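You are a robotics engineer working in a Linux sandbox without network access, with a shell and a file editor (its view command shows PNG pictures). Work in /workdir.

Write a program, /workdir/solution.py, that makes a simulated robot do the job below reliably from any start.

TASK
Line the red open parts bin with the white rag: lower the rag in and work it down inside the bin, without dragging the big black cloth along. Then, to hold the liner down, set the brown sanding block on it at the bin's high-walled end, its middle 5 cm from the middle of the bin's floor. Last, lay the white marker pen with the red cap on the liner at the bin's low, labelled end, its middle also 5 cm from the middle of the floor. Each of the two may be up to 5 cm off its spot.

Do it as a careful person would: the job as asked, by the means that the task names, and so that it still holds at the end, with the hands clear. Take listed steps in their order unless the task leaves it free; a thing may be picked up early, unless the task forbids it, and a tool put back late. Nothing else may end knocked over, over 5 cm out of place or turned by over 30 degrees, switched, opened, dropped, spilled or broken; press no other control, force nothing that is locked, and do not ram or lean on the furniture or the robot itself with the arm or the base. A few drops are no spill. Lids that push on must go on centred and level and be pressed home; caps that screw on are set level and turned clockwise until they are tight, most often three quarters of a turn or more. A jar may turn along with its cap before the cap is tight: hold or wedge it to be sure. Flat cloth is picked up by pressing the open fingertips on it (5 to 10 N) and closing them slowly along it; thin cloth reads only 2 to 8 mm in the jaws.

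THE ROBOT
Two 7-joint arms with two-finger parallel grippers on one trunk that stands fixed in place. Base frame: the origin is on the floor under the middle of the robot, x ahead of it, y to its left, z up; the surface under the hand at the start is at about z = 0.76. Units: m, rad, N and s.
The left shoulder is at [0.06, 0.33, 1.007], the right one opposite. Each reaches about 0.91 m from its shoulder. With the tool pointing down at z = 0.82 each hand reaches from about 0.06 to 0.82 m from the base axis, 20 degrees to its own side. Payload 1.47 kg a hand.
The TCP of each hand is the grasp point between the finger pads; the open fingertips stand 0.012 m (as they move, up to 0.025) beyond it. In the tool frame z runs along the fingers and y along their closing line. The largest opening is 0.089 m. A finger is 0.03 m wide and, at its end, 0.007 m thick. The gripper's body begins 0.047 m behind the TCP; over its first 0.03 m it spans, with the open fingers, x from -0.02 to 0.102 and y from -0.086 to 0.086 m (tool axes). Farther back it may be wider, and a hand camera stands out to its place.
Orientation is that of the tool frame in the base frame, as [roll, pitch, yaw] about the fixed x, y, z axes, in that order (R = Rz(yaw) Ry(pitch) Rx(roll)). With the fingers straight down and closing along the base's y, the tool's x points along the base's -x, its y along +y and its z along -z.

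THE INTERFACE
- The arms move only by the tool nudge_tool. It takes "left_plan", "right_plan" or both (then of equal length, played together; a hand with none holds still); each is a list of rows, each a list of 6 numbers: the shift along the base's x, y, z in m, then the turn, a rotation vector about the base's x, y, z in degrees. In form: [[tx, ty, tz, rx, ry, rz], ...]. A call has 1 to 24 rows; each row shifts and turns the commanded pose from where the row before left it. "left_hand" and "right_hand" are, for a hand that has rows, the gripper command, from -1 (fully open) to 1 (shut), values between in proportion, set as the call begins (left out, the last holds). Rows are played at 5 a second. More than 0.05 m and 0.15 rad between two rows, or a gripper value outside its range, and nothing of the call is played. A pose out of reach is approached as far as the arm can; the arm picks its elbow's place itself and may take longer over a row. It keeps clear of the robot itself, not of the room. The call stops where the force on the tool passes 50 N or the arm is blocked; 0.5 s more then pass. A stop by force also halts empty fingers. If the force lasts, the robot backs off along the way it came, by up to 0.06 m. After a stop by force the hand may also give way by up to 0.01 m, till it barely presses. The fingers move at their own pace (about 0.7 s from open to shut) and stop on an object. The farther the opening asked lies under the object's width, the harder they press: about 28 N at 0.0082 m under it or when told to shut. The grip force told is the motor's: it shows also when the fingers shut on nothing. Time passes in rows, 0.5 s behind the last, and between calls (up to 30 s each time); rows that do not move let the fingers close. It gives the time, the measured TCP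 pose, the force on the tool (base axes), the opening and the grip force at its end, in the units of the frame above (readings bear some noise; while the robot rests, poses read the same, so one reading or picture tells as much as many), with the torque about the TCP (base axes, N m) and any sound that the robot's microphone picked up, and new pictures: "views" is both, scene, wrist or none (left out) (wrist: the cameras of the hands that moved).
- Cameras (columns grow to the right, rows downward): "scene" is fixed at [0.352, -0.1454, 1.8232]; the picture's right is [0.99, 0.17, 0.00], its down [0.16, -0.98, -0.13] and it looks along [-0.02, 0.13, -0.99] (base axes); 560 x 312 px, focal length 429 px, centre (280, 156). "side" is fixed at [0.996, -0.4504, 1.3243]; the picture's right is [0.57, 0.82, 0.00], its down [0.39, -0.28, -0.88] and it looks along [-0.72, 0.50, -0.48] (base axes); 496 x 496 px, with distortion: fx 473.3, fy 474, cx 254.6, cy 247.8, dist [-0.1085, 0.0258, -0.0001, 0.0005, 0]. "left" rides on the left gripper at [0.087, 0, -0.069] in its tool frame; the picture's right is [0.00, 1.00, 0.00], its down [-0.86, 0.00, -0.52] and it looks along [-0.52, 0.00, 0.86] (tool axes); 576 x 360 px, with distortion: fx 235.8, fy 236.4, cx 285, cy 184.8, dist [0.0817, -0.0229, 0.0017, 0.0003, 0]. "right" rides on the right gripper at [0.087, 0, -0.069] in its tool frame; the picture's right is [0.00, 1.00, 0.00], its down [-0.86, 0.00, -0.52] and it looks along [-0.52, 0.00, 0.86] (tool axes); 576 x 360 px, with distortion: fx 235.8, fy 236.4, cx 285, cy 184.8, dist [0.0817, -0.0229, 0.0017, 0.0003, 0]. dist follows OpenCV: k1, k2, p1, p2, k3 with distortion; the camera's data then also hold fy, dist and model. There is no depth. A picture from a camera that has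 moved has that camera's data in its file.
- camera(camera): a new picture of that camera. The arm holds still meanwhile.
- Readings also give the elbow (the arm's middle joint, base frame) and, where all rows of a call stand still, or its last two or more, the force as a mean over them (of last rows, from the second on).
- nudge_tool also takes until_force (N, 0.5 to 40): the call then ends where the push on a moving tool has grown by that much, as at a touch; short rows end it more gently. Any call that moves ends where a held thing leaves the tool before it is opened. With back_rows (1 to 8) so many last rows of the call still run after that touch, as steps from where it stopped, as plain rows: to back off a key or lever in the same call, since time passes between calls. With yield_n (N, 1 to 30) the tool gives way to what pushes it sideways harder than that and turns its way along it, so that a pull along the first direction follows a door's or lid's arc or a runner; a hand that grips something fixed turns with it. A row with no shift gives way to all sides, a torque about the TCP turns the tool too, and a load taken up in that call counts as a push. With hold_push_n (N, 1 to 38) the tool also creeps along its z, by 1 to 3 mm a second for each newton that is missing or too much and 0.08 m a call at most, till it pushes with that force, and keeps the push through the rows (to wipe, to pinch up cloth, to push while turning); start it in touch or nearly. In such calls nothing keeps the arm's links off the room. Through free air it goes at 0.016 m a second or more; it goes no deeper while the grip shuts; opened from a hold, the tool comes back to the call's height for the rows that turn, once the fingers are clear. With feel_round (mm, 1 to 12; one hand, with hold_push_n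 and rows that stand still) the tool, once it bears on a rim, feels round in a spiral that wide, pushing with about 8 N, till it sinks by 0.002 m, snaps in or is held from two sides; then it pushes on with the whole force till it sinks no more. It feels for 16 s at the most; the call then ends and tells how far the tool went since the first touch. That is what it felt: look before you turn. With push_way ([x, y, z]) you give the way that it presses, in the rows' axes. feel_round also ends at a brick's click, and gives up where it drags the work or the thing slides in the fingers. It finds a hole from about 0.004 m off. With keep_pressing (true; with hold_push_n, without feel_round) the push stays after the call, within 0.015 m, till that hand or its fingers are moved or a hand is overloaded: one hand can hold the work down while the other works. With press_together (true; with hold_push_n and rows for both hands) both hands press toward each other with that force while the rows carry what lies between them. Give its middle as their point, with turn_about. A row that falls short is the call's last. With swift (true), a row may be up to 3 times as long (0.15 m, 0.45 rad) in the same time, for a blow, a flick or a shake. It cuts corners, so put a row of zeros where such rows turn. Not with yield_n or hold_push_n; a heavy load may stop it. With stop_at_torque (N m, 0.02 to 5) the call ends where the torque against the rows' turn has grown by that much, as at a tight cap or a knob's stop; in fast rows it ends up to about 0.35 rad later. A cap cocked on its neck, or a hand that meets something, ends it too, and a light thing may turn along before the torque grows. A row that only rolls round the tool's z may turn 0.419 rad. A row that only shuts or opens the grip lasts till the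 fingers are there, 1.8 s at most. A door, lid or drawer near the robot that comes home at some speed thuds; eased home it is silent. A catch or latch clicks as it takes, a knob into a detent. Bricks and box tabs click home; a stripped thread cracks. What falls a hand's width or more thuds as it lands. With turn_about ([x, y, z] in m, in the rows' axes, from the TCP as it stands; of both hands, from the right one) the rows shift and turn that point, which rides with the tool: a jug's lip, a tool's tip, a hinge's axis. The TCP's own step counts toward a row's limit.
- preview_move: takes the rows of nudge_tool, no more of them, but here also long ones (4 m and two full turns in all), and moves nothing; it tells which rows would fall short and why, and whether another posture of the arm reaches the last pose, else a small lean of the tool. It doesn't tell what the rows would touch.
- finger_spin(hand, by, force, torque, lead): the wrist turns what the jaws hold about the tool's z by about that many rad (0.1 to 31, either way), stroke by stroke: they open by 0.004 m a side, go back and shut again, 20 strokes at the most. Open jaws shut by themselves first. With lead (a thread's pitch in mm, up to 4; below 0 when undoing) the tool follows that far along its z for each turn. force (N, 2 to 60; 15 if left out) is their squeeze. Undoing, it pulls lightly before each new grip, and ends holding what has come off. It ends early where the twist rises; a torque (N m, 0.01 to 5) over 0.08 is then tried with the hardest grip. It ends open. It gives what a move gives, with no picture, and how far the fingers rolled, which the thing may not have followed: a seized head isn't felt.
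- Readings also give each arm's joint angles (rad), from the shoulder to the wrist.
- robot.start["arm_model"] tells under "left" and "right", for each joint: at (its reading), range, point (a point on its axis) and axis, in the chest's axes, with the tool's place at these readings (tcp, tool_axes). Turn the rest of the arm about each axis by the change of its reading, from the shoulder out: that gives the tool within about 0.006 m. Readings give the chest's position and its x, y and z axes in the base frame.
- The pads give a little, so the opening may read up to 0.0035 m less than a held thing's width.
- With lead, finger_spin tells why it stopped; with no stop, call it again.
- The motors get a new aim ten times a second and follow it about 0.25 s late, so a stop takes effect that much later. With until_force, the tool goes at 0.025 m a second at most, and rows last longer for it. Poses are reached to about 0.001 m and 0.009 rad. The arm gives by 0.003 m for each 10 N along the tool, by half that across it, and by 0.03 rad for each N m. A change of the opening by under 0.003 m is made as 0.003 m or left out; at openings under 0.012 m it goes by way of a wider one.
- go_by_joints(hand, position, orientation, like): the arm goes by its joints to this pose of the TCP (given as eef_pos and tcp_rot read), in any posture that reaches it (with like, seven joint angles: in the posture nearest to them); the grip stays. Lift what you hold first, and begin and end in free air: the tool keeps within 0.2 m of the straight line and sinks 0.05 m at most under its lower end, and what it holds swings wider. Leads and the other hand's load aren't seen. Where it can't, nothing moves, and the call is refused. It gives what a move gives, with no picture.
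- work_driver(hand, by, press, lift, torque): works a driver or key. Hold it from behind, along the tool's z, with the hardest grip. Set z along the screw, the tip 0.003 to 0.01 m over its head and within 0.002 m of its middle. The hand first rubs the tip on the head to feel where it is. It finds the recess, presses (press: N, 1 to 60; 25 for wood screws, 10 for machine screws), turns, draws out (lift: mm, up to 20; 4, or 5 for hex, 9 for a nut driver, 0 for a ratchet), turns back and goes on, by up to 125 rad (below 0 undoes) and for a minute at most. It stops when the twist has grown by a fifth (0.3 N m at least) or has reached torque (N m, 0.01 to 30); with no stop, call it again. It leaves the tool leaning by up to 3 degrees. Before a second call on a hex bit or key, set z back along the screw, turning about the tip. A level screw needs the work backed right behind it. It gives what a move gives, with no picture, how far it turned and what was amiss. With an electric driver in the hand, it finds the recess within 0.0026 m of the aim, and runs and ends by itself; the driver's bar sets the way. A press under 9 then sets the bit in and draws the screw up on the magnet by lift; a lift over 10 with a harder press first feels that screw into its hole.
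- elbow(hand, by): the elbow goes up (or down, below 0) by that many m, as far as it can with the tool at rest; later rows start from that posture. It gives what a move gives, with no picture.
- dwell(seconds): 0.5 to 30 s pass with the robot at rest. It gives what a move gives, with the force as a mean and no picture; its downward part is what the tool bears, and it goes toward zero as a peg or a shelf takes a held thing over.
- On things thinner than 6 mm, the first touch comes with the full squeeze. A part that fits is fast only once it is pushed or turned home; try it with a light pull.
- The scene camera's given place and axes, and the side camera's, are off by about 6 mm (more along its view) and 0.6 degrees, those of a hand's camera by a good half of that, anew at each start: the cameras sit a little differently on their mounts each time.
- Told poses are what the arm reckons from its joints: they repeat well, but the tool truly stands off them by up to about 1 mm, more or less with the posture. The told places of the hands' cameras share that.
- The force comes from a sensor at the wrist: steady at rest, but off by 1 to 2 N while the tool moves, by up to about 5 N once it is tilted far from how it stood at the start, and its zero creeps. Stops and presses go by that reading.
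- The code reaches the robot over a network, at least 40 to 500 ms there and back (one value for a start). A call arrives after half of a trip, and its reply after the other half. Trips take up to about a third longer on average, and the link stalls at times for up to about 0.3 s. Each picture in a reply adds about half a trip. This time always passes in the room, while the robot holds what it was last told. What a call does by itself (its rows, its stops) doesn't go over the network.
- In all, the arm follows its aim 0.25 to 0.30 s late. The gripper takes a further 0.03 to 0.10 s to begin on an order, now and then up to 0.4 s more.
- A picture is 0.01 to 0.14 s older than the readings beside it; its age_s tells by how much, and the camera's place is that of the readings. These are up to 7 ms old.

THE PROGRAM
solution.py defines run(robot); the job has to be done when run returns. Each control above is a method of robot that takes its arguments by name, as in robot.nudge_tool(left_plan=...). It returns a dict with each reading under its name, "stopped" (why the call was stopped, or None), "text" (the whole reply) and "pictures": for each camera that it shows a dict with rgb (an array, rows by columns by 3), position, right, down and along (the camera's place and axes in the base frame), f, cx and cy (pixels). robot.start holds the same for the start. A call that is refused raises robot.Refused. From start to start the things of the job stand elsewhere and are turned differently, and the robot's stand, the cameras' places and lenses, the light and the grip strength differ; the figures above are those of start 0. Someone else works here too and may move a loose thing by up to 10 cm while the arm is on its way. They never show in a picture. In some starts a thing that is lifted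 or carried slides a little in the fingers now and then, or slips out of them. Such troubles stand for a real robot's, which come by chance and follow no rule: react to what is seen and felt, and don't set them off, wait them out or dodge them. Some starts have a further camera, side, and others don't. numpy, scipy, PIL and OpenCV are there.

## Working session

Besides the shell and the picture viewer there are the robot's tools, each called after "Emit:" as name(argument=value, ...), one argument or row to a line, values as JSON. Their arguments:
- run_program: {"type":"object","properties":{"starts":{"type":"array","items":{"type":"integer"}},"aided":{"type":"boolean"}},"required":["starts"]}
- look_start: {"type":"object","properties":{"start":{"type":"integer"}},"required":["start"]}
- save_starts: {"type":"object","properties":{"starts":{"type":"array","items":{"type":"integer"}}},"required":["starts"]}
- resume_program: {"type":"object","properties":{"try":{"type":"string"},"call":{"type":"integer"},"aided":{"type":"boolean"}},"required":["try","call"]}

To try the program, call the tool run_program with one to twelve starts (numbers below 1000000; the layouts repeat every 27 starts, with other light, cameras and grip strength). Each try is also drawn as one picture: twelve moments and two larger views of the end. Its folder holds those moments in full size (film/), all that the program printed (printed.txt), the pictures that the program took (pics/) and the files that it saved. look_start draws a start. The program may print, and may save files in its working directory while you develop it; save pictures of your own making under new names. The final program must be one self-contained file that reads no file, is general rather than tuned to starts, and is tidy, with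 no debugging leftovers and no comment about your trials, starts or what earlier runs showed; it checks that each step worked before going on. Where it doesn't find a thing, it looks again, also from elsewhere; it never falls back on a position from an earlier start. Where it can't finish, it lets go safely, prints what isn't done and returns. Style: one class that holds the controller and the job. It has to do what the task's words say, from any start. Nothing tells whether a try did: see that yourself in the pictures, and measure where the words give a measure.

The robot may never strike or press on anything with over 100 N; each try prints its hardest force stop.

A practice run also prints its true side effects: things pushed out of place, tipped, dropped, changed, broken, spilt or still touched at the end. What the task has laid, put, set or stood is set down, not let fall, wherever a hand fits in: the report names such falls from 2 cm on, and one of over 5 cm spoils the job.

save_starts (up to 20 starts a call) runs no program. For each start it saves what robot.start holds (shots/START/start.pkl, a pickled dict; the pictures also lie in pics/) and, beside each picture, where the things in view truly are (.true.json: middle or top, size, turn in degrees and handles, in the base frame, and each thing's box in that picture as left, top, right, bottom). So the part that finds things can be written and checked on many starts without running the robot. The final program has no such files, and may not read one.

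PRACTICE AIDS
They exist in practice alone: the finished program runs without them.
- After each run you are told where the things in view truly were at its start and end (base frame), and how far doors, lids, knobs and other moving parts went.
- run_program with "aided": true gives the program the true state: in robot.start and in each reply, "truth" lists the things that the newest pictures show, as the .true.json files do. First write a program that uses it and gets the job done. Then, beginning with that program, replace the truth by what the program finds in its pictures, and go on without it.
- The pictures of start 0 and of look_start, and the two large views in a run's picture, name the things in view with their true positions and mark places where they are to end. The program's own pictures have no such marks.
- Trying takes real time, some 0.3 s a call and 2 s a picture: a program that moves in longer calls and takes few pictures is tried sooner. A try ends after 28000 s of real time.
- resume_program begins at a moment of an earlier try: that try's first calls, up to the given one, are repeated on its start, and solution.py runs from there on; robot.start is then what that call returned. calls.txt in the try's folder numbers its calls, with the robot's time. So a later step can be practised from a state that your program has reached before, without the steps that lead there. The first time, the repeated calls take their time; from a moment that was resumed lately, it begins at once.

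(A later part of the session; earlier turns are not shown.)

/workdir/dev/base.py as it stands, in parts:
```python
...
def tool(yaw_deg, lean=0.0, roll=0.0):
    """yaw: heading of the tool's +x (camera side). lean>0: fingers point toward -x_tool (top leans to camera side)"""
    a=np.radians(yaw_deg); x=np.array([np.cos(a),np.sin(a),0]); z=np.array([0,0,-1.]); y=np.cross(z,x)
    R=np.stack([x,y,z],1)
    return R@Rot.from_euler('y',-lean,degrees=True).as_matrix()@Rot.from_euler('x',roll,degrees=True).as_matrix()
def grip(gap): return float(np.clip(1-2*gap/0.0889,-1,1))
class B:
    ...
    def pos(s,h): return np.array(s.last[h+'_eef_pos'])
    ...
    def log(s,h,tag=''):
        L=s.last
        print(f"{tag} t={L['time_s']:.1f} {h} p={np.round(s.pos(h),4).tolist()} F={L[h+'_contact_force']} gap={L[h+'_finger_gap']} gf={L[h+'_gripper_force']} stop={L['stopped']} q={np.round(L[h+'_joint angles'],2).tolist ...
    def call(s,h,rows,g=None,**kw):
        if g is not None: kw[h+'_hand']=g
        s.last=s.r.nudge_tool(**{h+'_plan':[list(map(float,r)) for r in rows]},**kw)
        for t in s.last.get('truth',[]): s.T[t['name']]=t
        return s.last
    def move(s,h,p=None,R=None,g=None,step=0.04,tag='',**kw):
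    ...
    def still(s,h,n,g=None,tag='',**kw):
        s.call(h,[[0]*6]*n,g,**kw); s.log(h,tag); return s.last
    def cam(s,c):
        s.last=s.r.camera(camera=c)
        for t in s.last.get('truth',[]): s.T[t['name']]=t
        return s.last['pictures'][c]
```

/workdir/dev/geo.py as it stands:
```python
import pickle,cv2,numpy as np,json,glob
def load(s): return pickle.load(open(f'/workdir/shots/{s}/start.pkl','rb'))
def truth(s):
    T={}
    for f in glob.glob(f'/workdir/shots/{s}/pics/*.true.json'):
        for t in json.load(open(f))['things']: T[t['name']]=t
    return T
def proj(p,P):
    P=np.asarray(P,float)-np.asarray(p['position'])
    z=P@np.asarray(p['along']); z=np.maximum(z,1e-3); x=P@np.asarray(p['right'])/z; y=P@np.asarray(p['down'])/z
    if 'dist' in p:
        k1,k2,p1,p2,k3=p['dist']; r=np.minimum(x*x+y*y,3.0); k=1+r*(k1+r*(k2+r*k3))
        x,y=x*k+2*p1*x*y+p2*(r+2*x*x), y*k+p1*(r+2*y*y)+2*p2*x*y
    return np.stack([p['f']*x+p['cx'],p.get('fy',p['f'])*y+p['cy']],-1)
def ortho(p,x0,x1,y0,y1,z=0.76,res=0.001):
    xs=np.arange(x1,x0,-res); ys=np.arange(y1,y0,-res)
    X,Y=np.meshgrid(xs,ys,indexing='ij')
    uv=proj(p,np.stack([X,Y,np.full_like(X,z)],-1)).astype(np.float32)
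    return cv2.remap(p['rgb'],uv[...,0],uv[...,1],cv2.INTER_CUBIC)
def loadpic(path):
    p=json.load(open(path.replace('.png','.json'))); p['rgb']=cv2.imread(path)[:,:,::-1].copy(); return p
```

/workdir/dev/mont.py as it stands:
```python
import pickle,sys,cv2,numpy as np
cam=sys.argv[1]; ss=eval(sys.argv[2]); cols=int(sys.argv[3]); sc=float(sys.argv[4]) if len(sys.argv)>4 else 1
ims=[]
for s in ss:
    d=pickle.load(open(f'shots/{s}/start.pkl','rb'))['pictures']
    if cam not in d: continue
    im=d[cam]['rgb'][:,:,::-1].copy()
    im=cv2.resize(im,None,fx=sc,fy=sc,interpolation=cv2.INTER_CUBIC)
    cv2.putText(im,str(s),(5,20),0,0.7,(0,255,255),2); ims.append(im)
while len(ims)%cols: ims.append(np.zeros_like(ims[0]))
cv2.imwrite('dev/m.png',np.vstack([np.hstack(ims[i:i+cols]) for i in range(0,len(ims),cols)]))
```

```bash
cd /workdir && ls runs/003_start0 runs/003_start0/* && cat runs/003_start0/calls.txt && grep -v "^left\|^chest" runs/003_start0/printed.txt | cut -c1-220 | head -70
```

```text
runs/003_start0/calls.txt
runs/003_start0/film.png
runs/003_start0/printed.txt
runs/003_start0/solution.py

runs/003_start0:
calls.txt
film
film.png
pics
printed.txt
solution.py

runs/003_start0/film:
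00_0s.png
01_6s.png
02_9s.png
03_12s.png
04_17s.png
05_20s.png
06_20s.png
07_21s.png
08_23s.png
09_25s.png
10_29s.png
11_29s.png

runs/003_start0/pics:
000_left.json
000_left.png
000_right.json
000_right.png
000_scene.json
000_scene.png
000_side.json
000_side.png
004_right.json
004_right.png
004_scene.json
004_scene.png
005_right.json
005_right.png
005_scene.json
005_scene.png
012_right.json
012_right.png
012_scene.json
012_scene.png
013_right.json
013_right.png
013_scene.json
013_scene.png
014_right.json
014_right.png
014_scene.json
014_scene.png
015_right.json
015_right.png
015_scene.json
015_scene.png
016_right.json
016_right.png
016_scene.json
016_scene.png
1 2.4 s nudge_tool
2 5.6 s nudge_tool
3 8.7 s nudge_tool
4 11.7 s nudge_tool
5 13.2 s nudge_tool
6 14.6 s nudge_tool
7 15.7 s nudge_tool
8 16.9 s nudge_tool
9 18.7 s nudge_tool
10 19.6 s nudge_tool
11 21.3 s nudge_tool
12 23.2 s nudge_tool
13 25.4 s nudge_tool
14 28.5 s nudge_tool
{'name': 'white rag', 'centre': [0.678, -0.035, 0.771], 'corners': [[0.852, -0.116, 0.761], [0.788, 0.036, 0.763], [0.527, -0.022, 0.762], [0.545, -0.055, 0.761]], 'top_z': 0.785, 'own_corners': [[0.521, -0.034, 0.762], 
 t=2.4 left p=[0.2993, 0.4201, 1.1486] F=[0.2, -0.3, -0.2] gap=0.0889 gf=0.0 stop=None q=[0.79, -0.94, -0.53, 2.07, -0.45, 1.91, -2.85]
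 t=5.6 right p=[0.658, -0.0645, 1.001] F=[0.4, -0.2, 0.5] gap=0.0889 gf=0.0 stop=None q=[0.71, 0.78, -0.59, 0.92, 0.4, 1.54, -2.89]
 t=8.7 right p=[0.6572, -0.0644, 0.8302] F=[-0.1, 0.0, 0.1] gap=0.05 gf=0.1 stop=None q=[0.92, 0.94, -0.79, 1.29, 0.67, 1.18, -1.48]
time_s: 8.7
right_eef_pos: [0.6572, -0.0644, 0.8302]
right_tcp_rot: [-3.142, -0.004, 1.569]
right_contact_force: [-0.1, 0.0, 0.1]
right_moment: [0.0, -0.02, 0.0]
right_finger_gap: 0.05
right_gripper_force: 0.1
right_joint angles: [0.915, 0.939, -0.792, 1.286, 0.674, 1.183, -1.485]
right_elbow: [0.2472, -0.1481, 1.15]
right joints allow a turn about the tool's z of: [4.712, -1.745]
 t=11.7 right p=[0.6587, -0.0649, 0.785] F=[0.2, -0.4, 1.9] gap=0.05 gf=0.2 stop=stopped in row 12 (right hand): the force on the tool changed by as much as was asked; the commanded pose now lies on the row's line, as fa
time_s: 11.7
right_eef_pos: [0.6587, -0.0649, 0.785]
right_tcp_rot: [-3.14, -0.004, 1.571]
right_contact_force: [0.2, -0.4, 1.9]
right_moment: [0.05, 0.0, 0.0]
right_finger_gap: 0.05
right_gripper_force: 0.2
right_joint angles: [0.892, 0.995, -0.74, 1.304, 0.691, 1.101, -1.499]
right_elbow: [0.2547, -0.1451, 1.134]
right joints allow a turn about the tool's z of: [4.712, -2.269]
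stopped in row 12 (right hand): the force on the tool changed by as much as was asked; the commanded pose now lies on the row's line, as far along as the tool got
 t=13.2 right p=[0.6592, -0.0642, 0.7861] F=[-0.4, -0.5, 5.8] gap=0.0403 gf=1.2 stop=None q=[0.89, 1.0, -0.74, 1.3, 0.69, 1.1, -1.5]
 t=14.6 right p=[0.659, -0.0641, 0.7869] F=[-0.3, -0.4, 5.9] gap=0.0283 gf=0.9 stop=None q=[0.89, 0.99, -0.74, 1.31, 0.69, 1.09, -1.5]
 t=15.7 right p=[0.6596, -0.0633, 0.7873] F=[0.1, 0.5, 4.3] gap=0.0185 gf=0.6 stop=None q=[0.89, 0.99, -0.74, 1.3, 0.69, 1.1, -1.5]
 t=16.9 right p=[0.6594, -0.0632, 0.7873] F=[0.2, 0.7, 4.6] gap=0.0095 gf=0.6 stop=None q=[0.89, 0.99, -0.74, 1.3, 0.69, 1.1, -1.5]
 t=18.7 right p=[0.6596, -0.0636, 0.7875] F=[0.1, 0.4, 4.7] gap=0.0038 gf=28.2 stop=None q=[0.89, 0.99, -0.74, 1.3, 0.69, 1.1, -1.5]
 t=19.6 right p=[0.6596, -0.0636, 0.7875] F=[0.1, 0.5, 4.7] gap=0.0038 gf=28.2 stop=None q=[0.89, 0.99, -0.74, 1.3, 0.69, 1.1, -1.5]
time_s: 19.6
right_eef_pos: [0.6596, -0.0636, 0.7875]
right_tcp_rot: [3.14, -0.007, 1.574]
right_contact_force: [0.1, 0.5, 4.7]
right_mean force: [0.14, 0.43, 4.67]
right_moment: [0.0, 0.0, 0.01]
right_finger_gap: 0.0038
right_gripper_force: 28.2
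right_joint angles: [0.888, 0.991, -0.735, 1.3, 0.688, 1.101, -1.501]
right_elbow: [0.2549, -0.145, 1.135]
right joints allow a turn about the tool's z of: [4.712, -2.269]
 t=21.3 right p=[0.6573, -0.0656, 0.846] F=[1.2, 2.0, -1.0] gap=0.0028 gf=28.0 stop=None q=[0.9, 0.9, -0.76, 1.29, 0.62, 1.19, -1.47]
{'name': 'white rag', 'centre': [0.676, -0.041, 0.809], 'corners': [[0.807, -0.075, 0.768], [0.681, 0.059, 0.839], [0.56, -0.039, 0.761], [0.806, -0.138, 0.76]], 'top_z': 0.855, 'own_corners': [[0.56, -0.039, 0.761], [0.
 t=23.2 right p=[0.6578, -0.0642, 0.9485] F=[4.4, 3.6, -4.0] gap=0.0028 gf=28.1 stop=None q=[0.86, 0.82, -0.8, 1.1, 0.56, 1.42, -1.42]
{'name': 'white rag', 'centre': [0.675, -0.04, 0.901], 'corners': [[0.781, -0.021, 0.853], [0.694, 0.06, 0.914], [0.569, -0.034, 0.852], [0.73, -0.138, 0.834]], 'top_z': 0.954, 'own_corners': [[0.569, -0.034, 0.852], [0.
 t=25.4 right p=[0.6092, -0.0657, 1.0981] F=[4.0, 2.6, -6.5] gap=0.0028 gf=28.4 stop=None q=[0.85, 0.68, -0.84, 0.86, 0.49, 1.76, -1.33]
{'name': 'white rag', 'centre': [0.622, -0.045, 1.044], 'corners': [[0.709, -0.082, 0.953], [0.665, 0.053, 1.041], [0.519, -0.029, 1.007], [0.656, -0.152, 0.977]], 'top_z': 1.096, 'own_corners': [[0.518, -0.035, 1.005], 
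 t=28.5 right p=[0.5086, -0.0653, 1.1007] F=[4.6, 2.3, -5.6] gap=0.0024 gf=28.3 stop=None q=[1.1, 0.2, -0.66, 1.46, 0.12, 1.52, -2.69]
{'name': 'white rag', 'centre': [0.487, -0.058, 1.041], 'corners': [[0.598, -0.011, 0.985], [0.598, 0.019, 0.948], [0.386, -0.052, 1.055], [0.48, -0.149, 0.999]], 'top_z': 1.096, 'own_corners': [[0.48, -0.149, 0.999], [0
time_s: 28.5
right_eef_pos: [0.5086, -0.0653, 1.1007]
right_tcp_rot: [-3.138, 0.002, 3.138]
right_contact_force: [4.6, 2.3, -5.6]
right_moment: [0.1, -0.18, -0.04]
right_finger_gap: 0.0024
right_gripper_force: 28.3
right_joint angles: [1.105, 0.197, -0.658, 1.459, 0.117, 1.525, -2.688]
right_elbow: [0.1329, -0.257, 1.286]
right joints allow a turn about the tool's z of: [6.283, -0.349]
```

View /workdir/runs/003_start0/film.png

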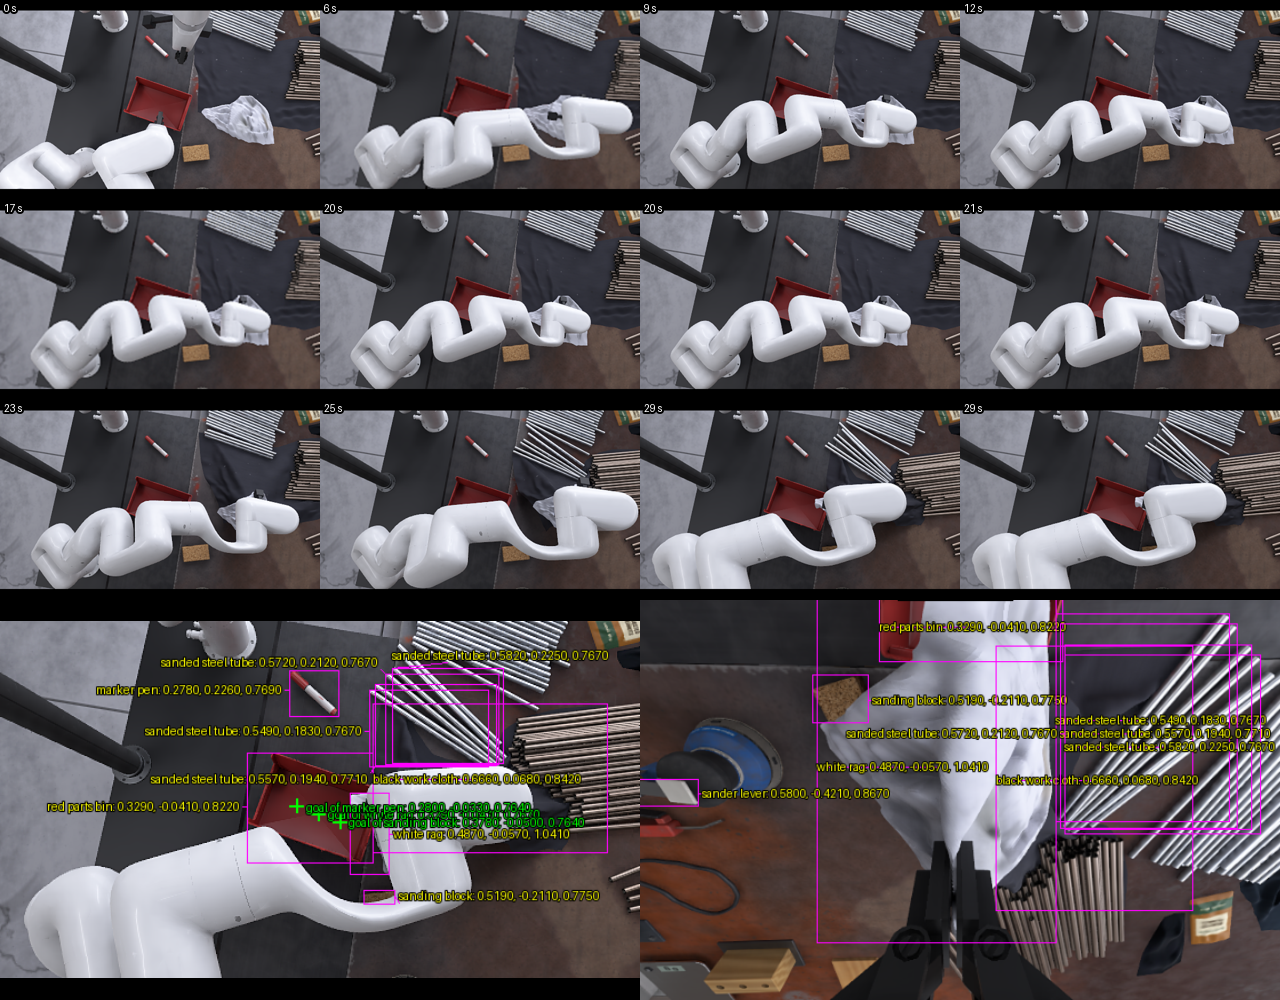

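```bash
cd /workdir && cat > dev/sheet.py <<'E'
import sys,cv2,glob,numpy as np,os
# usage: sheet.py rundir cols scale pattern...
d=sys.argv[1]; cols=int(sys.argv[2]); W=int(sys.argv[3]); fs=[]
for p in sys.argv[4:]: fs+=sorted(glob.glob(f'{d}/{p}' if '/' in p else f'{d}/pics/{p}.png'))
ims=[]
for f in fs:
    im=cv2.imread(f); k=W/im.shape[1]; im=cv2.resize(im,None,fx=k,fy=k,interpolation=cv2.INTER_AREA if k<1 else cv2.INTER_CUBIC)
    im=(255*(im/255.)**float(os.environ.get('G',1))).astype(np.uint8)
    cv2.putText(im,os.path.basename(f)[:-4],(5,16),0,0.55,(0,255,255),1); ims.append(im[:,:W])
rows=[]
for i in range(0,len(ims),cols):
    r=ims[i:i+cols]; H=max(x.shape[0] for x in r)
    r=[cv2.copyMakeBorder(x,0,H-x.shape[0],0,W-x.shape[1],0) for x in r]
    while len(r)<cols: r.append(np.zeros_like(r[0]))
    rows.append(np.hstack(r))
cv2.imwrite('/workdir/dev/m.png',np.vstack(rows))
E
G=0.75 python3 dev/sheet.py runs/003_start0 3 500 004_right 005_right 012_right 013_right 014_right 015_right
```

```text
(no output)
```

View /workdir/dev/m.png

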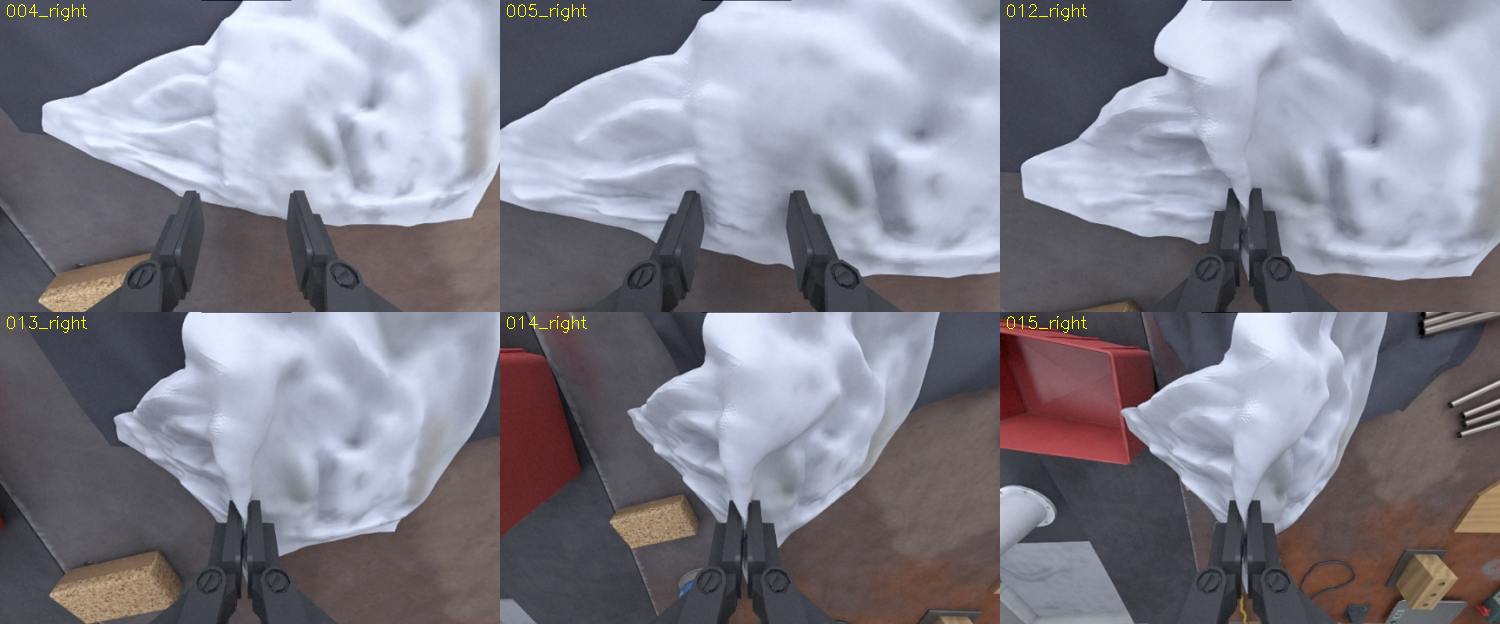

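```bash
cd /workdir
cat > solution.py <<'E'
import sys; sys.path.insert(0,'/workdir/dev')
from base import *
def run(robot):
    b=B(robot)
    c=np.array(b.T['white rag']['centre']); h='right'
    b.move('left',[0.3,0.42,1.15])
    p=c+[0.0,-0.0,0]
    b.move(h,[p[0],p[1],0.95],tool(180),g=grip(0.05))
    b.move(h,[p[0],p[1],0.82],tool(180))
    b.move(h,[p[0],p[1],0.793],step=0.005,views='wrist')
    for gp in (0.035,0.02,0):
        b.still(h,2,g=grip(gp))
    b.still(h,3,views='wrist')
    def rep():
        b.still(h,3); print(b.last['text'].split('right_mean force')[1][:30]); b.cam('side'); print(b.T['white rag'], b.T.get('black work cloth'))
    rep()
    b.move(h,[p[0],p[1],0.83],step=0.01,views='wrist'); rep()
    b.move(h,[p[0],p[1],0.88],step=0.01,views='wrist'); rep()
    b.move(h,[p[0]-0.05,p[1],1.05],step=0.02,views='both'); rep()
    b.move(h,[0.45,-0.05,1.05],step=0.02,views='both'); rep()
E
```

```text
(no output)
```

Emit:
run_program(
  starts=[0],
  aided=true,
)

```text
start 0: the program crashed; ended at 30 s after 10 calls; force stops 0; side effects: white rag is still touched; picture: runs/004_start0/film.png
truly, at the start (base frame, m): white rag middle [0.678, -0.035, 0.771], its own corners [[0.521, -0.034, 0.762], [0.6, -0.093, 0.761], [0.852, -0.116, 0.761], [0.735, 0.069, 0.761]], 90% lying open; red parts bin middle [0.329, -0.041, 0.822], turned -100.0 degrees; sanding block middle [0.519, -0.211, 0.775], turned 15.0 degrees; reject bin top [0.329, -0.041, 0.764], turned -100.0 degrees; marker pen middle [0.278, 0.226, 0.769], turned 146.0 degrees; sander lever middle [0.58, -0.421, 0.867], turned to -11.0 degrees (shut -11.0, open 1.0); air sander middle [0.58, -0.434, 0.818], turned -90.0 degrees
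truly, at the end (base frame, m): white rag middle [0.677, -0.036, 0.771], its own corners [[0.52, -0.037, 0.77], [0.6, -0.094, 0.767], [0.851, -0.117, 0.761], [0.734, 0.068, 0.762]], 89% lying open; red parts bin middle [0.329, -0.041, 0.822], turned -100.0 degrees; sanding block middle [0.519, -0.211, 0.775], turned 15.0 degrees; reject bin top [0.329, -0.041, 0.764], turned -100.0 degrees; marker pen middle [0.278, 0.226, 0.769], turned 146.0 degrees; black work cloth middle [0.804, 0.167, 0.761], its own corners [[0.451, 0.39, 0.761], [0.505, -0.036, 0.761], [1.133, 0.04, 0.761], [1.125, 0.398, 0.761]], 100% lying open; sanded steel tube middle [0.634, 0.329, 0.767], turned -13.0 degrees; sanded steel tube middle [0.629, 0.337, 0.778], turned -13.0 degrees; dull steel tube middle [1.034, 0.107, 0.767], turned 7.0 degrees; sanded steel tube middle [0.64, 0.348, 0.778], turned -13.0 degrees; sander pad middle [0.58, -0.41, 0.768], turned to -0.0 degrees (shut 0.0, open 360.0); dull steel tube middle [1.033, 0.12, 0.767], turned 7.0 degrees; used P240 sanding disc middle [0.58, -0.41, 0.76], turned -90.0 degrees; air sander middle [0.58, -0.434, 0.818], turned -90.0 degrees; dull steel tube middle [1.039, 0.134, 0.767], turned 7.0 degrees; sanded steel tube middle [0.638, 0.362, 0.778], turned -13.0 degrees
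truly, parts that move: sander lever turns from -11 (shut) to 1 (open) degrees: -11 at the start, -11 to -11 on the way, -11 at the end; sander pad turns from 0 (shut) to 360 (open) degrees: -0 at the start, -0 to -0 on the way, -0 at the end
 0.4201, 1.1486] F=[0.2, -0.3, -0.2] gap=0.0889 gf=0.0 stop=None q=[0.79, -0.94, -0.53, 2.07, -0.45, 1.91, -2.85]
 t=5.8 right p=[0.6774, -0.0346, 0.9518] F=[0.1, 0.2, -0.3] gap=0.05 gf=0.0 stop=None q=[0.65, 0.94, -0.52, 0.76, 0.41, 1.52, -2.84]
 t=7.2 right p=[0.6785, -0.0342, 0.8195] F=[-0.4, 0.1, 0.6] gap=0.05 gf=0.0 stop=None q=[0.72, 0.99, -0.5, 1.06, 0.45, 1.19, -2.89]
 t=9.7 right p=[0.678, -0.0356, 0.7916] F=[0.0, -0.3, 0.1] gap=0.05 gf=0.0 stop=None q=[0.72, 1.02, -0.49, 1.09, 0.46, 1.13, -2.9]
 t=15.6 right p=[0.678, -0.0357, 0.7915] F=[0.1, 0.0, 0.3] gap=0.0343 gf=0.0 stop=None q=[0.72, 1.02, -0.49, 1.09, 0.46, 1.13, -2.9]
 t=21.4 right p=[0.678, -0.0357, 0.7916] F=[0.2, 0.0, 0.2] gap=0.0203 gf=0.1 stop=None q=[0.72, 1.02, -0.49, 1.09, 0.46, 1.13, -2.9]
 t=27.1 right p=[0.6781, -0.0357, 0.7916] F=[0.0, 0.0, 0.0] gap=0.0 gf=0.0 stop=None q=[0.72, 1.02, -0.49, 1.09, 0.46, 1.13, -2.9]
 t=28.3 right p=[0.6781, -0.0357, 0.7916] F=[0.2, 0.1, 0.0] gap=0.0 gf=0.2 stop=None q=[0.72, 1.02, -0.49, 1.09, 0.46, 1.13, -2.9]
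 t=29.6 right p=[0.678, -0.0357, 0.7916] F=[0.2, -0.2, -0.4] gap=0.0 gf=0.1 stop=None q=[0.72, 1.02, -0.49, 1.09, 0.46, 1.13, -2.9]
: [0.05, -0.06, -0.17]
right_m
{'name': 'white rag', 'centre': [0.677, -0.036, 0.771], 'corners': [[0.851, -0.117, 0.761], [0.771, 0.048, 0.762], [0.525, -0.025, 0.769], [0.6, -0.094, 0.767]], 'top_z': 0.785, 'own_corners': [[0.52, -0.037, 0.77], [0.6, -0.094, 0.767], [0.851, -0.117, 0.761], [0.734, 0.068, 0.762]], 'lies_open': 0.89} {'name': 'black work cloth', 'centre': [0.804, 0.167, 0.761], 'corners': [[1.133, 0.04, 0.761], [1.125, 0.398, 0.761], [0.451, 0.39, 0.761], [0.505, -0.036, 0.761]], 'top_z': 0.773, 'own_corners': [[0.451, 0.39, 0.761], [0.505, -0.036, 0.761], [1.133, 0.04, 0.761], [1.125, 0.398, 0.761]], 'lies_open': 1.0}
Traceback (most recent call last):
  File "solution.py", line 17, in run
    b.move(h,[p[0],p[1],0.83],step=0.01,views='wrist'); rep()
    ~~~~~~^^^^^^^^^^^^^^^^^^^^^^^^^^^^^^^^^^^^^^^^^^^^
  File "/workdir/dev/base.py", line 24, in move
    p0,R0=s.pos(h),s.rot(h)
          ~~~~~^^^
  File "/workdir/dev/base.py", line 13, in pos
    def pos(s,h): return np.array(s.last[h+'_eef_pos'])
                                  ~~~~~~^^^^^^^^^^^^^^
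KeyError: 'right_eef_pos'
```

```bash
cd /workdir && python3 - <<'E'
s=open('dev/base.py').read()
s=s.replace("""        s.last=s.r.camera(camera=c)
        for t in s.last.get('truth',[]): s.T[t['name']]=t
        return s.last['pictures'][c]""","""        r=s.r.camera(camera=c)
        for t in r.get('truth',[]): s.T[t['name']]=t
        return r['pictures'][c]""")
open('dev/base.py','w').write(s)
E
cat > solution.py <<'E'
import sys; sys.path.insert(0,'/workdir/dev')
from base import *
def run(robot):
    b=B(robot)
    c=np.array(b.T['white rag']['centre']); h='right'
    b.move('left',[0.3,0.42,1.15])
    p=c+[0.01,-0.06,0]
    b.move(h,[p[0],p[1],0.95],tool(180),g=grip(0.05))
    b.move(h,[p[0],p[1],0.81],tool(90))
    b.move(h,[p[0],p[1],0.76],until_force=4,step=0.005,views='wrist')
    for gp in (0.035,0.02,0):
        b.still(h,2,g=grip(gp),hold_push_n=5)
    def rep():
        b.still(h,3); print(b.last[h+'_mean force']); b.cam('side'); print(b.T['white rag'], b.T.get('black work cloth',{}).get('centre'))
    rep()
    b.move(h,[p[0],p[1],0.83],step=0.01,views='wrist'); rep()
    b.move(h,[p[0],p[1],0.88],step=0.01,views='wrist'); rep()
    b.move(h,[p[0]-0.05,p[1],1.08],step=0.02,views='both'); rep()
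    b.move(h,[0.5,-0.25,1.08],step=0.02,views='both'); rep()
    b.move('left',[0.6,0.05,1.05],views='both')
E
```

```text
(no output)
```

Emit:
run_program(
  starts=[0],
  aided=true,
)

```text
start 0: the program ran to its end; ended at 44 s after 22 calls; force stops 0; side effects: white rag is still touched; picture: runs/005_start0/film.png
truly, at the start (base frame, m): white rag middle [0.678, -0.035, 0.771], its own corners [[0.521, -0.034, 0.762], [0.6, -0.093, 0.761], [0.852, -0.116, 0.761], [0.735, 0.069, 0.761]], 90% lying open; red parts bin middle [0.329, -0.041, 0.822], turned -100.0 degrees; sanding block middle [0.519, -0.211, 0.775], turned 15.0 degrees; reject bin top [0.329, -0.041, 0.764], turned -100.0 degrees; marker pen middle [0.278, 0.226, 0.769], turned 146.0 degrees; sander lever middle [0.58, -0.421, 0.867], turned to -11.0 degrees (shut -11.0, open 1.0); air sander middle [0.58, -0.434, 0.818], turned -90.0 degrees
truly, at the end (base frame, m): white rag middle [0.49, -0.202, 1.008], its own corners [[0.458, -0.193, 0.92], [0.479, -0.248, 0.999], [0.552, -0.317, 0.939], [0.472, -0.119, 0.974]], 30% lying open; red parts bin middle [0.329, -0.041, 0.822], turned -100.0 degrees; sanding block middle [0.519, -0.211, 0.775], turned 15.0 degrees; reject bin top [0.329, -0.041, 0.764], turned -100.0 degrees; marker pen middle [0.278, 0.226, 0.769], turned 146.0 degrees; sander lever middle [0.58, -0.421, 0.867], turned to -11.0 degrees (shut -11.0, open 1.0); air sander middle [0.58, -0.434, 0.818], turned -90.0 degrees; sander pad middle [0.58, -0.41, 0.768], turned to -0.0 degrees (shut 0.0, open 360.0); used P240 sanding disc middle [0.58, -0.41, 0.76], turned -90.0 degrees; black work cloth middle [0.804, 0.167, 0.761], its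 own corners [[0.451, 0.39, 0.761], [0.506, -0.037, 0.761], [1.133, 0.04, 0.761], [1.125, 0.398, 0.761]], 100% lying open; sanded steel tube middle [0.629, 0.337, 0.778], turned -13.0 degrees; sanded steel tube middle [0.634, 0.329, 0.767], turned -13.0 degrees; sanded steel tube middle [0.64, 0.348, 0.778], turned -13.0 degrees; sanded steel tube middle [0.638, 0.362, 0.778], turned -13.0 degrees; sanded steel tube middle [0.645, 0.38, 0.788], turned -13.0 degrees; sanded steel tube middle [0.64, 0.375, 0.777], turned -13.0 degrees
truly, parts that move: sander lever turns from -11 (shut) to 1 (open) degrees: -11 at the start, -11 to -11 on the way, -11 at the end; sander pad turns from 0 (shut) to 360 (open) degrees: -0 at the start, -0 to -0 on the way, -0 at the end
 0.66, 1.21, -1.52]
 t=28.6 right p=[0.687, -0.096, 0.826] F=[0.0, -0.1, -0.5] gap=0.0024 gf=4.4 stop=None q=[0.79, 0.99, -0.75, 1.18, 0.66, 1.21, -1.52]
[0.09, 0.06, -0.32]
{'name': 'white rag', 'centre': [0.682, -0.05, 0.786], 'corners': [[0.798, -0.007, 0.761], [0.678, 0.054, 0.789], [0.551, -0.078, 0.761], [0.812, -0.152, 0.76]], 'top_z': 0.82, 'own_corners': [[0.551, -0.078, 0.761], [0.635, -0.103, 0.798], [0.812, -0.152, 0.76], [0.733, 0.047, 0.761]], 'lies_open': 0.73} [0.804, 0.167, 0.761]
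 t=30.5 right p=[0.6883, -0.0948, 0.881] F=[0.0, 0.2, -0.5] gap=0.0024 gf=4.5 stop=None q=[0.77, 0.93, -0.76, 1.1, 0.61, 1.32, -1.49]
 t=31.8 right p=[0.6881, -0.0946, 0.8807] F=[-0.1, -0.1, -0.3] gap=0.0024 gf=3.8 stop=None q=[0.77, 0.93, -0.76, 1.1, 0.61, 1.32, -1.49]
[0.04, 0.07, -0.08]
{'name': 'white rag', 'centre': [0.683, -0.047, 0.821], 'corners': [[0.785, -0.094, 0.76], [0.677, 0.055, 0.833], [0.584, -0.052, 0.761], [0.776, -0.156, 0.761]], 'top_z': 0.874, 'own_corners': [[0.584, -0.052, 0.761], [0.641, -0.096, 0.822], [0.776, -0.156, 0.761], [0.707, 0.043, 0.789]], 'lies_open': 0.55} [0.804, 0.167, 0.761]
 t=34.6 right p=[0.638, -0.0947, 1.0798] F=[0.3, -0.3, -0.3] gap=0.0024 gf=3.9 stop=None q=[0.74, 0.73, -0.79, 0.81, 0.5, 1.74, -1.38]
 t=35.9 right p=[0.638, -0.0944, 1.0797] F=[0.1, 0.0, 0.0] gap=0.0024 gf=3.9 stop=None q=[0.74, 0.73, -0.79, 0.81, 0.51, 1.74, -1.38]
[0.06, 0.07, -0.1]
{'name': 'white rag', 'centre': [0.627, -0.047, 1.008], 'corners': [[0.69, -0.162, 0.938], [0.619, 0.045, 0.997], [0.581, 0.038, 1.025], [0.667, -0.158, 0.98]], 'top_z': 1.073, 'own_corners': [[0.594, -0.039, 0.92], [0.616, -0.093, 0.999], [0.69, -0.162, 0.938], [0.607, 0.035, 0.973]], 'lies_open': 0.3} [0.804, 0.167, 0.761]
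 t=38.9 right p=[0.5004, -0.2494, 1.0798] F=[0.2, -0.3, -0.1] gap=0.0024 gf=4.0 stop=None q=[1.32, -0.22, -1.02, 1.83, -0.19, 1.43, -1.23]
 t=40.3 right p=[0.5004, -0.2493, 1.0797] F=[0.2, 0.0, -0.2] gap=0.0024 gf=4.5 stop=None q=[1.32, -0.22, -1.02, 1.83, -0.19, 1.43, -1.23]
[0.24, 0.06, -0.21]
{'name': 'white rag', 'centre': [0.49, -0.202, 1.008], 'corners': [[0.554, -0.317, 0.939], [0.481, -0.11, 0.997], [0.443, -0.117, 1.025], [0.53, -0.313, 0.981]], 'top_z': 1.074, 'own_corners': [[0.459, -0.193, 0.919], [0.48, -0.248, 0.999], [0.554, -0.317, 0.939], [0.469, -0.121, 0.973]], 'lies_open': 0.3} [0.804, 0.167, 0.761]
 t=44.4 left p=[0.6, 0.0503, 1.0518] F=[0.2, -0.4, -0.2] gap=0.0889 gf=0.2 stop=None q=[0.89, 0.58, -0.67, 1.11, 0.34, 1.56, -2.84]
```

```bash
cd /workdir && ls runs/005_start0/pics | grep png | tr '\n' ' '; head -12 runs/005_start0/printed.txt | cut -c1-200; G=0.7 python3 dev/sheet.py runs/005_start0 4 450 '0[012][1-9]_side' '0[12]0_side' '02[3-9]_left' '02[3-9]_scene'
```

```text
000_left.png 000_right.png 000_scene.png 000_side.png 005_right.png 013_side.png 014_right.png 016_side.png 017_right.png 020_side.png 021_right.png 021_scene.png 023_side.png 024_right.png 024_scene.png 026_side.png 027_left.png 027_scene.png  t=2.4 left p=[0.2994, 0.4208, 1.149] F=[0.2, -0.2, -0.2] gap=0.0889 gf=0.0 stop=None q=[0.78, -0.94, -0.53, 2.07, -0.45, 1.91, -2.85]
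 t=5.8 right p=[0.6876, -0.0944, 0.9514] F=[0.2, -0.1, 0.3] gap=0.05 gf=0.0 stop=None q=[0.64, 0.85, -0.58, 0.94, 0.42, 1.45, -2.96]
 t=9.5 right p=[0.6874, -0.0955, 0.8084] F=[0.3, -0.1, 0.1] gap=0.05 gf=0.1 stop=None q=[0.8, 1.03, -0.77, 1.18, 0.7, 1.2, -1.54]
 t=11.5 right p=[0.688, -0.0951, 0.7844] F=[0.4, -0.4, 1.1] gap=0.05 gf=0.4 stop=stopped in row 7 (right hand): the force on the tool changed by as much as was asked; the commanded pose now lies on th
 t=12.9 right p=[0.6886, -0.0947, 0.7858] F=[0.0, 0.3, 5.2] gap=0.0339 gf=0.8 stop=None q=[0.79, 1.05, -0.74, 1.19, 0.71, 1.15, -1.54]
 t=18.7 right p=[0.6885, -0.095, 0.7865] F=[0.4, -0.2, 4.2] gap=0.0203 gf=0.1 stop=None q=[0.8, 1.05, -0.74, 1.19, 0.7, 1.15, -1.54]
 t=24.5 right p=[0.6891, -0.0943, 0.7866] F=[0.1, 0.6, 5.1] gap=0.0032 gf=5.9 stop=None q=[0.79, 1.05, -0.74, 1.18, 0.7, 1.15, -1.53]
 t=25.7 right p=[0.6891, -0.0943, 0.7866] F=[0.1, 0.6, 5.2] gap=0.0032 gf=6.0 stop=None q=[0.79, 1.05, -0.74, 1.18, 0.7, 1.15, -1.53]
[0.06, 0.56, 5.2]
{'name': 'white rag', 'centre': [0.682, -0.049, 0.773], 'corners': [[0.797, 0.001, 0.761], [0.673, 0.051, 0.783], [0.546, -0.082, 0.78], [0.822, -0.143, 0.76]], 'top_z': 0.794, 'own_corners': [[0.546,
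 t=27.4 right p=[0.6869, -0.0961, 0.8261] F=[0.0, 0.0, -0.3] gap=0.0024 gf=4.5 stop=None q=[0.79, 0.99, -0.75, 1.18, 0.66, 1.21, -1.52]
 t=28.6 right p=[0.687, -0.096, 0.826] F=[0.0, -0.1, -0.5] gap=0.0024 gf=4.4 stop=None q=[0.79, 0.99, -0.75, 1.18, 0.66, 1.21, -1.52]
```

View /workdir/dev/m.png

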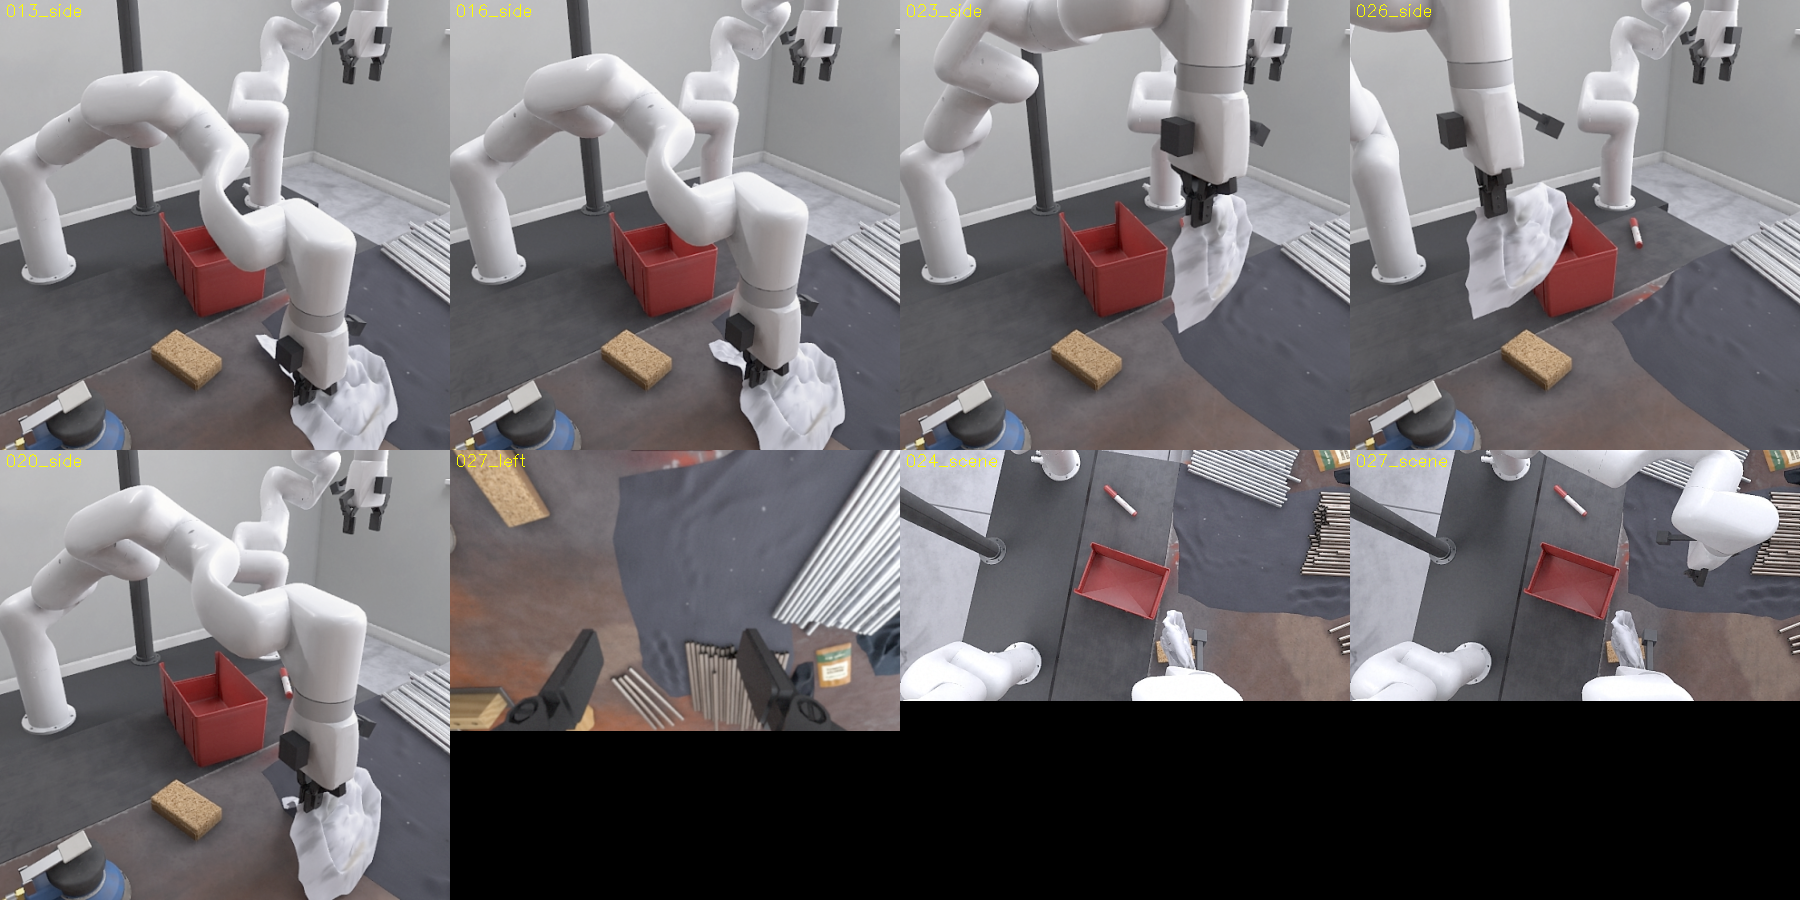

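```bash
cd /workdir && python3 - <<'E'
import sys; sys.path.insert(0,'dev')
from geo import *
ims=[]
cx,cy=0.678,-0.035
for f in ['000_scene','024_scene','027_left']:
    p=loadpic(f'runs/005_start0/pics/{f}.png')
    im=ortho(p,cx-0.22,cx+0.22,cy-0.15,cy+0.15,0.762,0.0008)[:,:,::-1].copy()
    im=(255*(im/255.)**0.6).astype(np.uint8)
    for k in np.arange(-0.2,0.21,0.05):
        r=int((0.22-k)/0.0008); cv2.line(im,(0,r),(12,r),(0,255,0)); cv2.putText(im,f'{k:.2f}',(12,r+4),0,0.4,(0,255,0))
        r=int((0.15-k)/0.0008); cv2.line(im,(r,0),(r,550),(0,155,0)); cv2.putText(im,f'{k:.2f}',(r-14,24),0,0.4,(0,255,0))
    ims.append(im[:550,:375])
cv2.imwrite('dev/m1.png',np.hstack(ims))
E
cat > solution.py <<'E'
import sys; sys.path.insert(0,'/workdir/dev')
from base import *
def run(robot):
    b=B(robot)
    c=np.array(b.T['white rag']['centre']); h='right'
    def rep():
        b.cam('side'); t=b.T['white rag']; print(t['centre'],t['own_corners'],t['top_z'],t['lies_open'], b.T.get('black work cloth',{}).get('own_corners'))
    b.move('left',[0.3,0.42,1.15])
    p=c+[-0.04,-0.055,0]
    b.move(h,[p[0],p[1],0.95],tool(180),g=grip(0.02))
    b.move(h,[p[0],p[1],0.80],tool(180))
    b.move(h,[p[0],p[1],0.76],until_force=3,step=0.005)
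    b.still(h,2,hold_push_n=4)
    b.call(h,[[0,-0.006,0,0,0,0]]*8,hold_push_n=4); b.log(h)
    b.move(h,b.pos(h)+[0,0,0.15],views='wrist'); rep()
    t=b.T['white rag']; tip=np.array(t['own_corners'][0]); c=np.array(t['centre'])
    d=(c-tip); d[2]=0; d/=np.linalg.norm(d); p=tip+0.045*d; yaw=np.degrees(np.arctan2(d[1],d[0]))
    b.move(h,[p[0],p[1],0.9],tool(yaw+90),g=grip(0.045))
    b.move(h,[p[0],p[1],0.80])
    b.move(h,[p[0],p[1],0.76],until_force=4,step=0.005,views='wrist')
    b.still(h,2,hold_push_n=5)
    b.still(h,2,g=1,hold_push_n=5)
    b.move(h,[p[0],p[1],0.85],step=0.01,views='wrist'); rep()
    b.move(h,[p[0],p[1],1.0],step=0.02,views='wrist'); rep()
    b.move(h,[p[0]-0.03,p[1],1.2],step=0.02,views='wrist'); rep()
E
```

```text
(no output)
```

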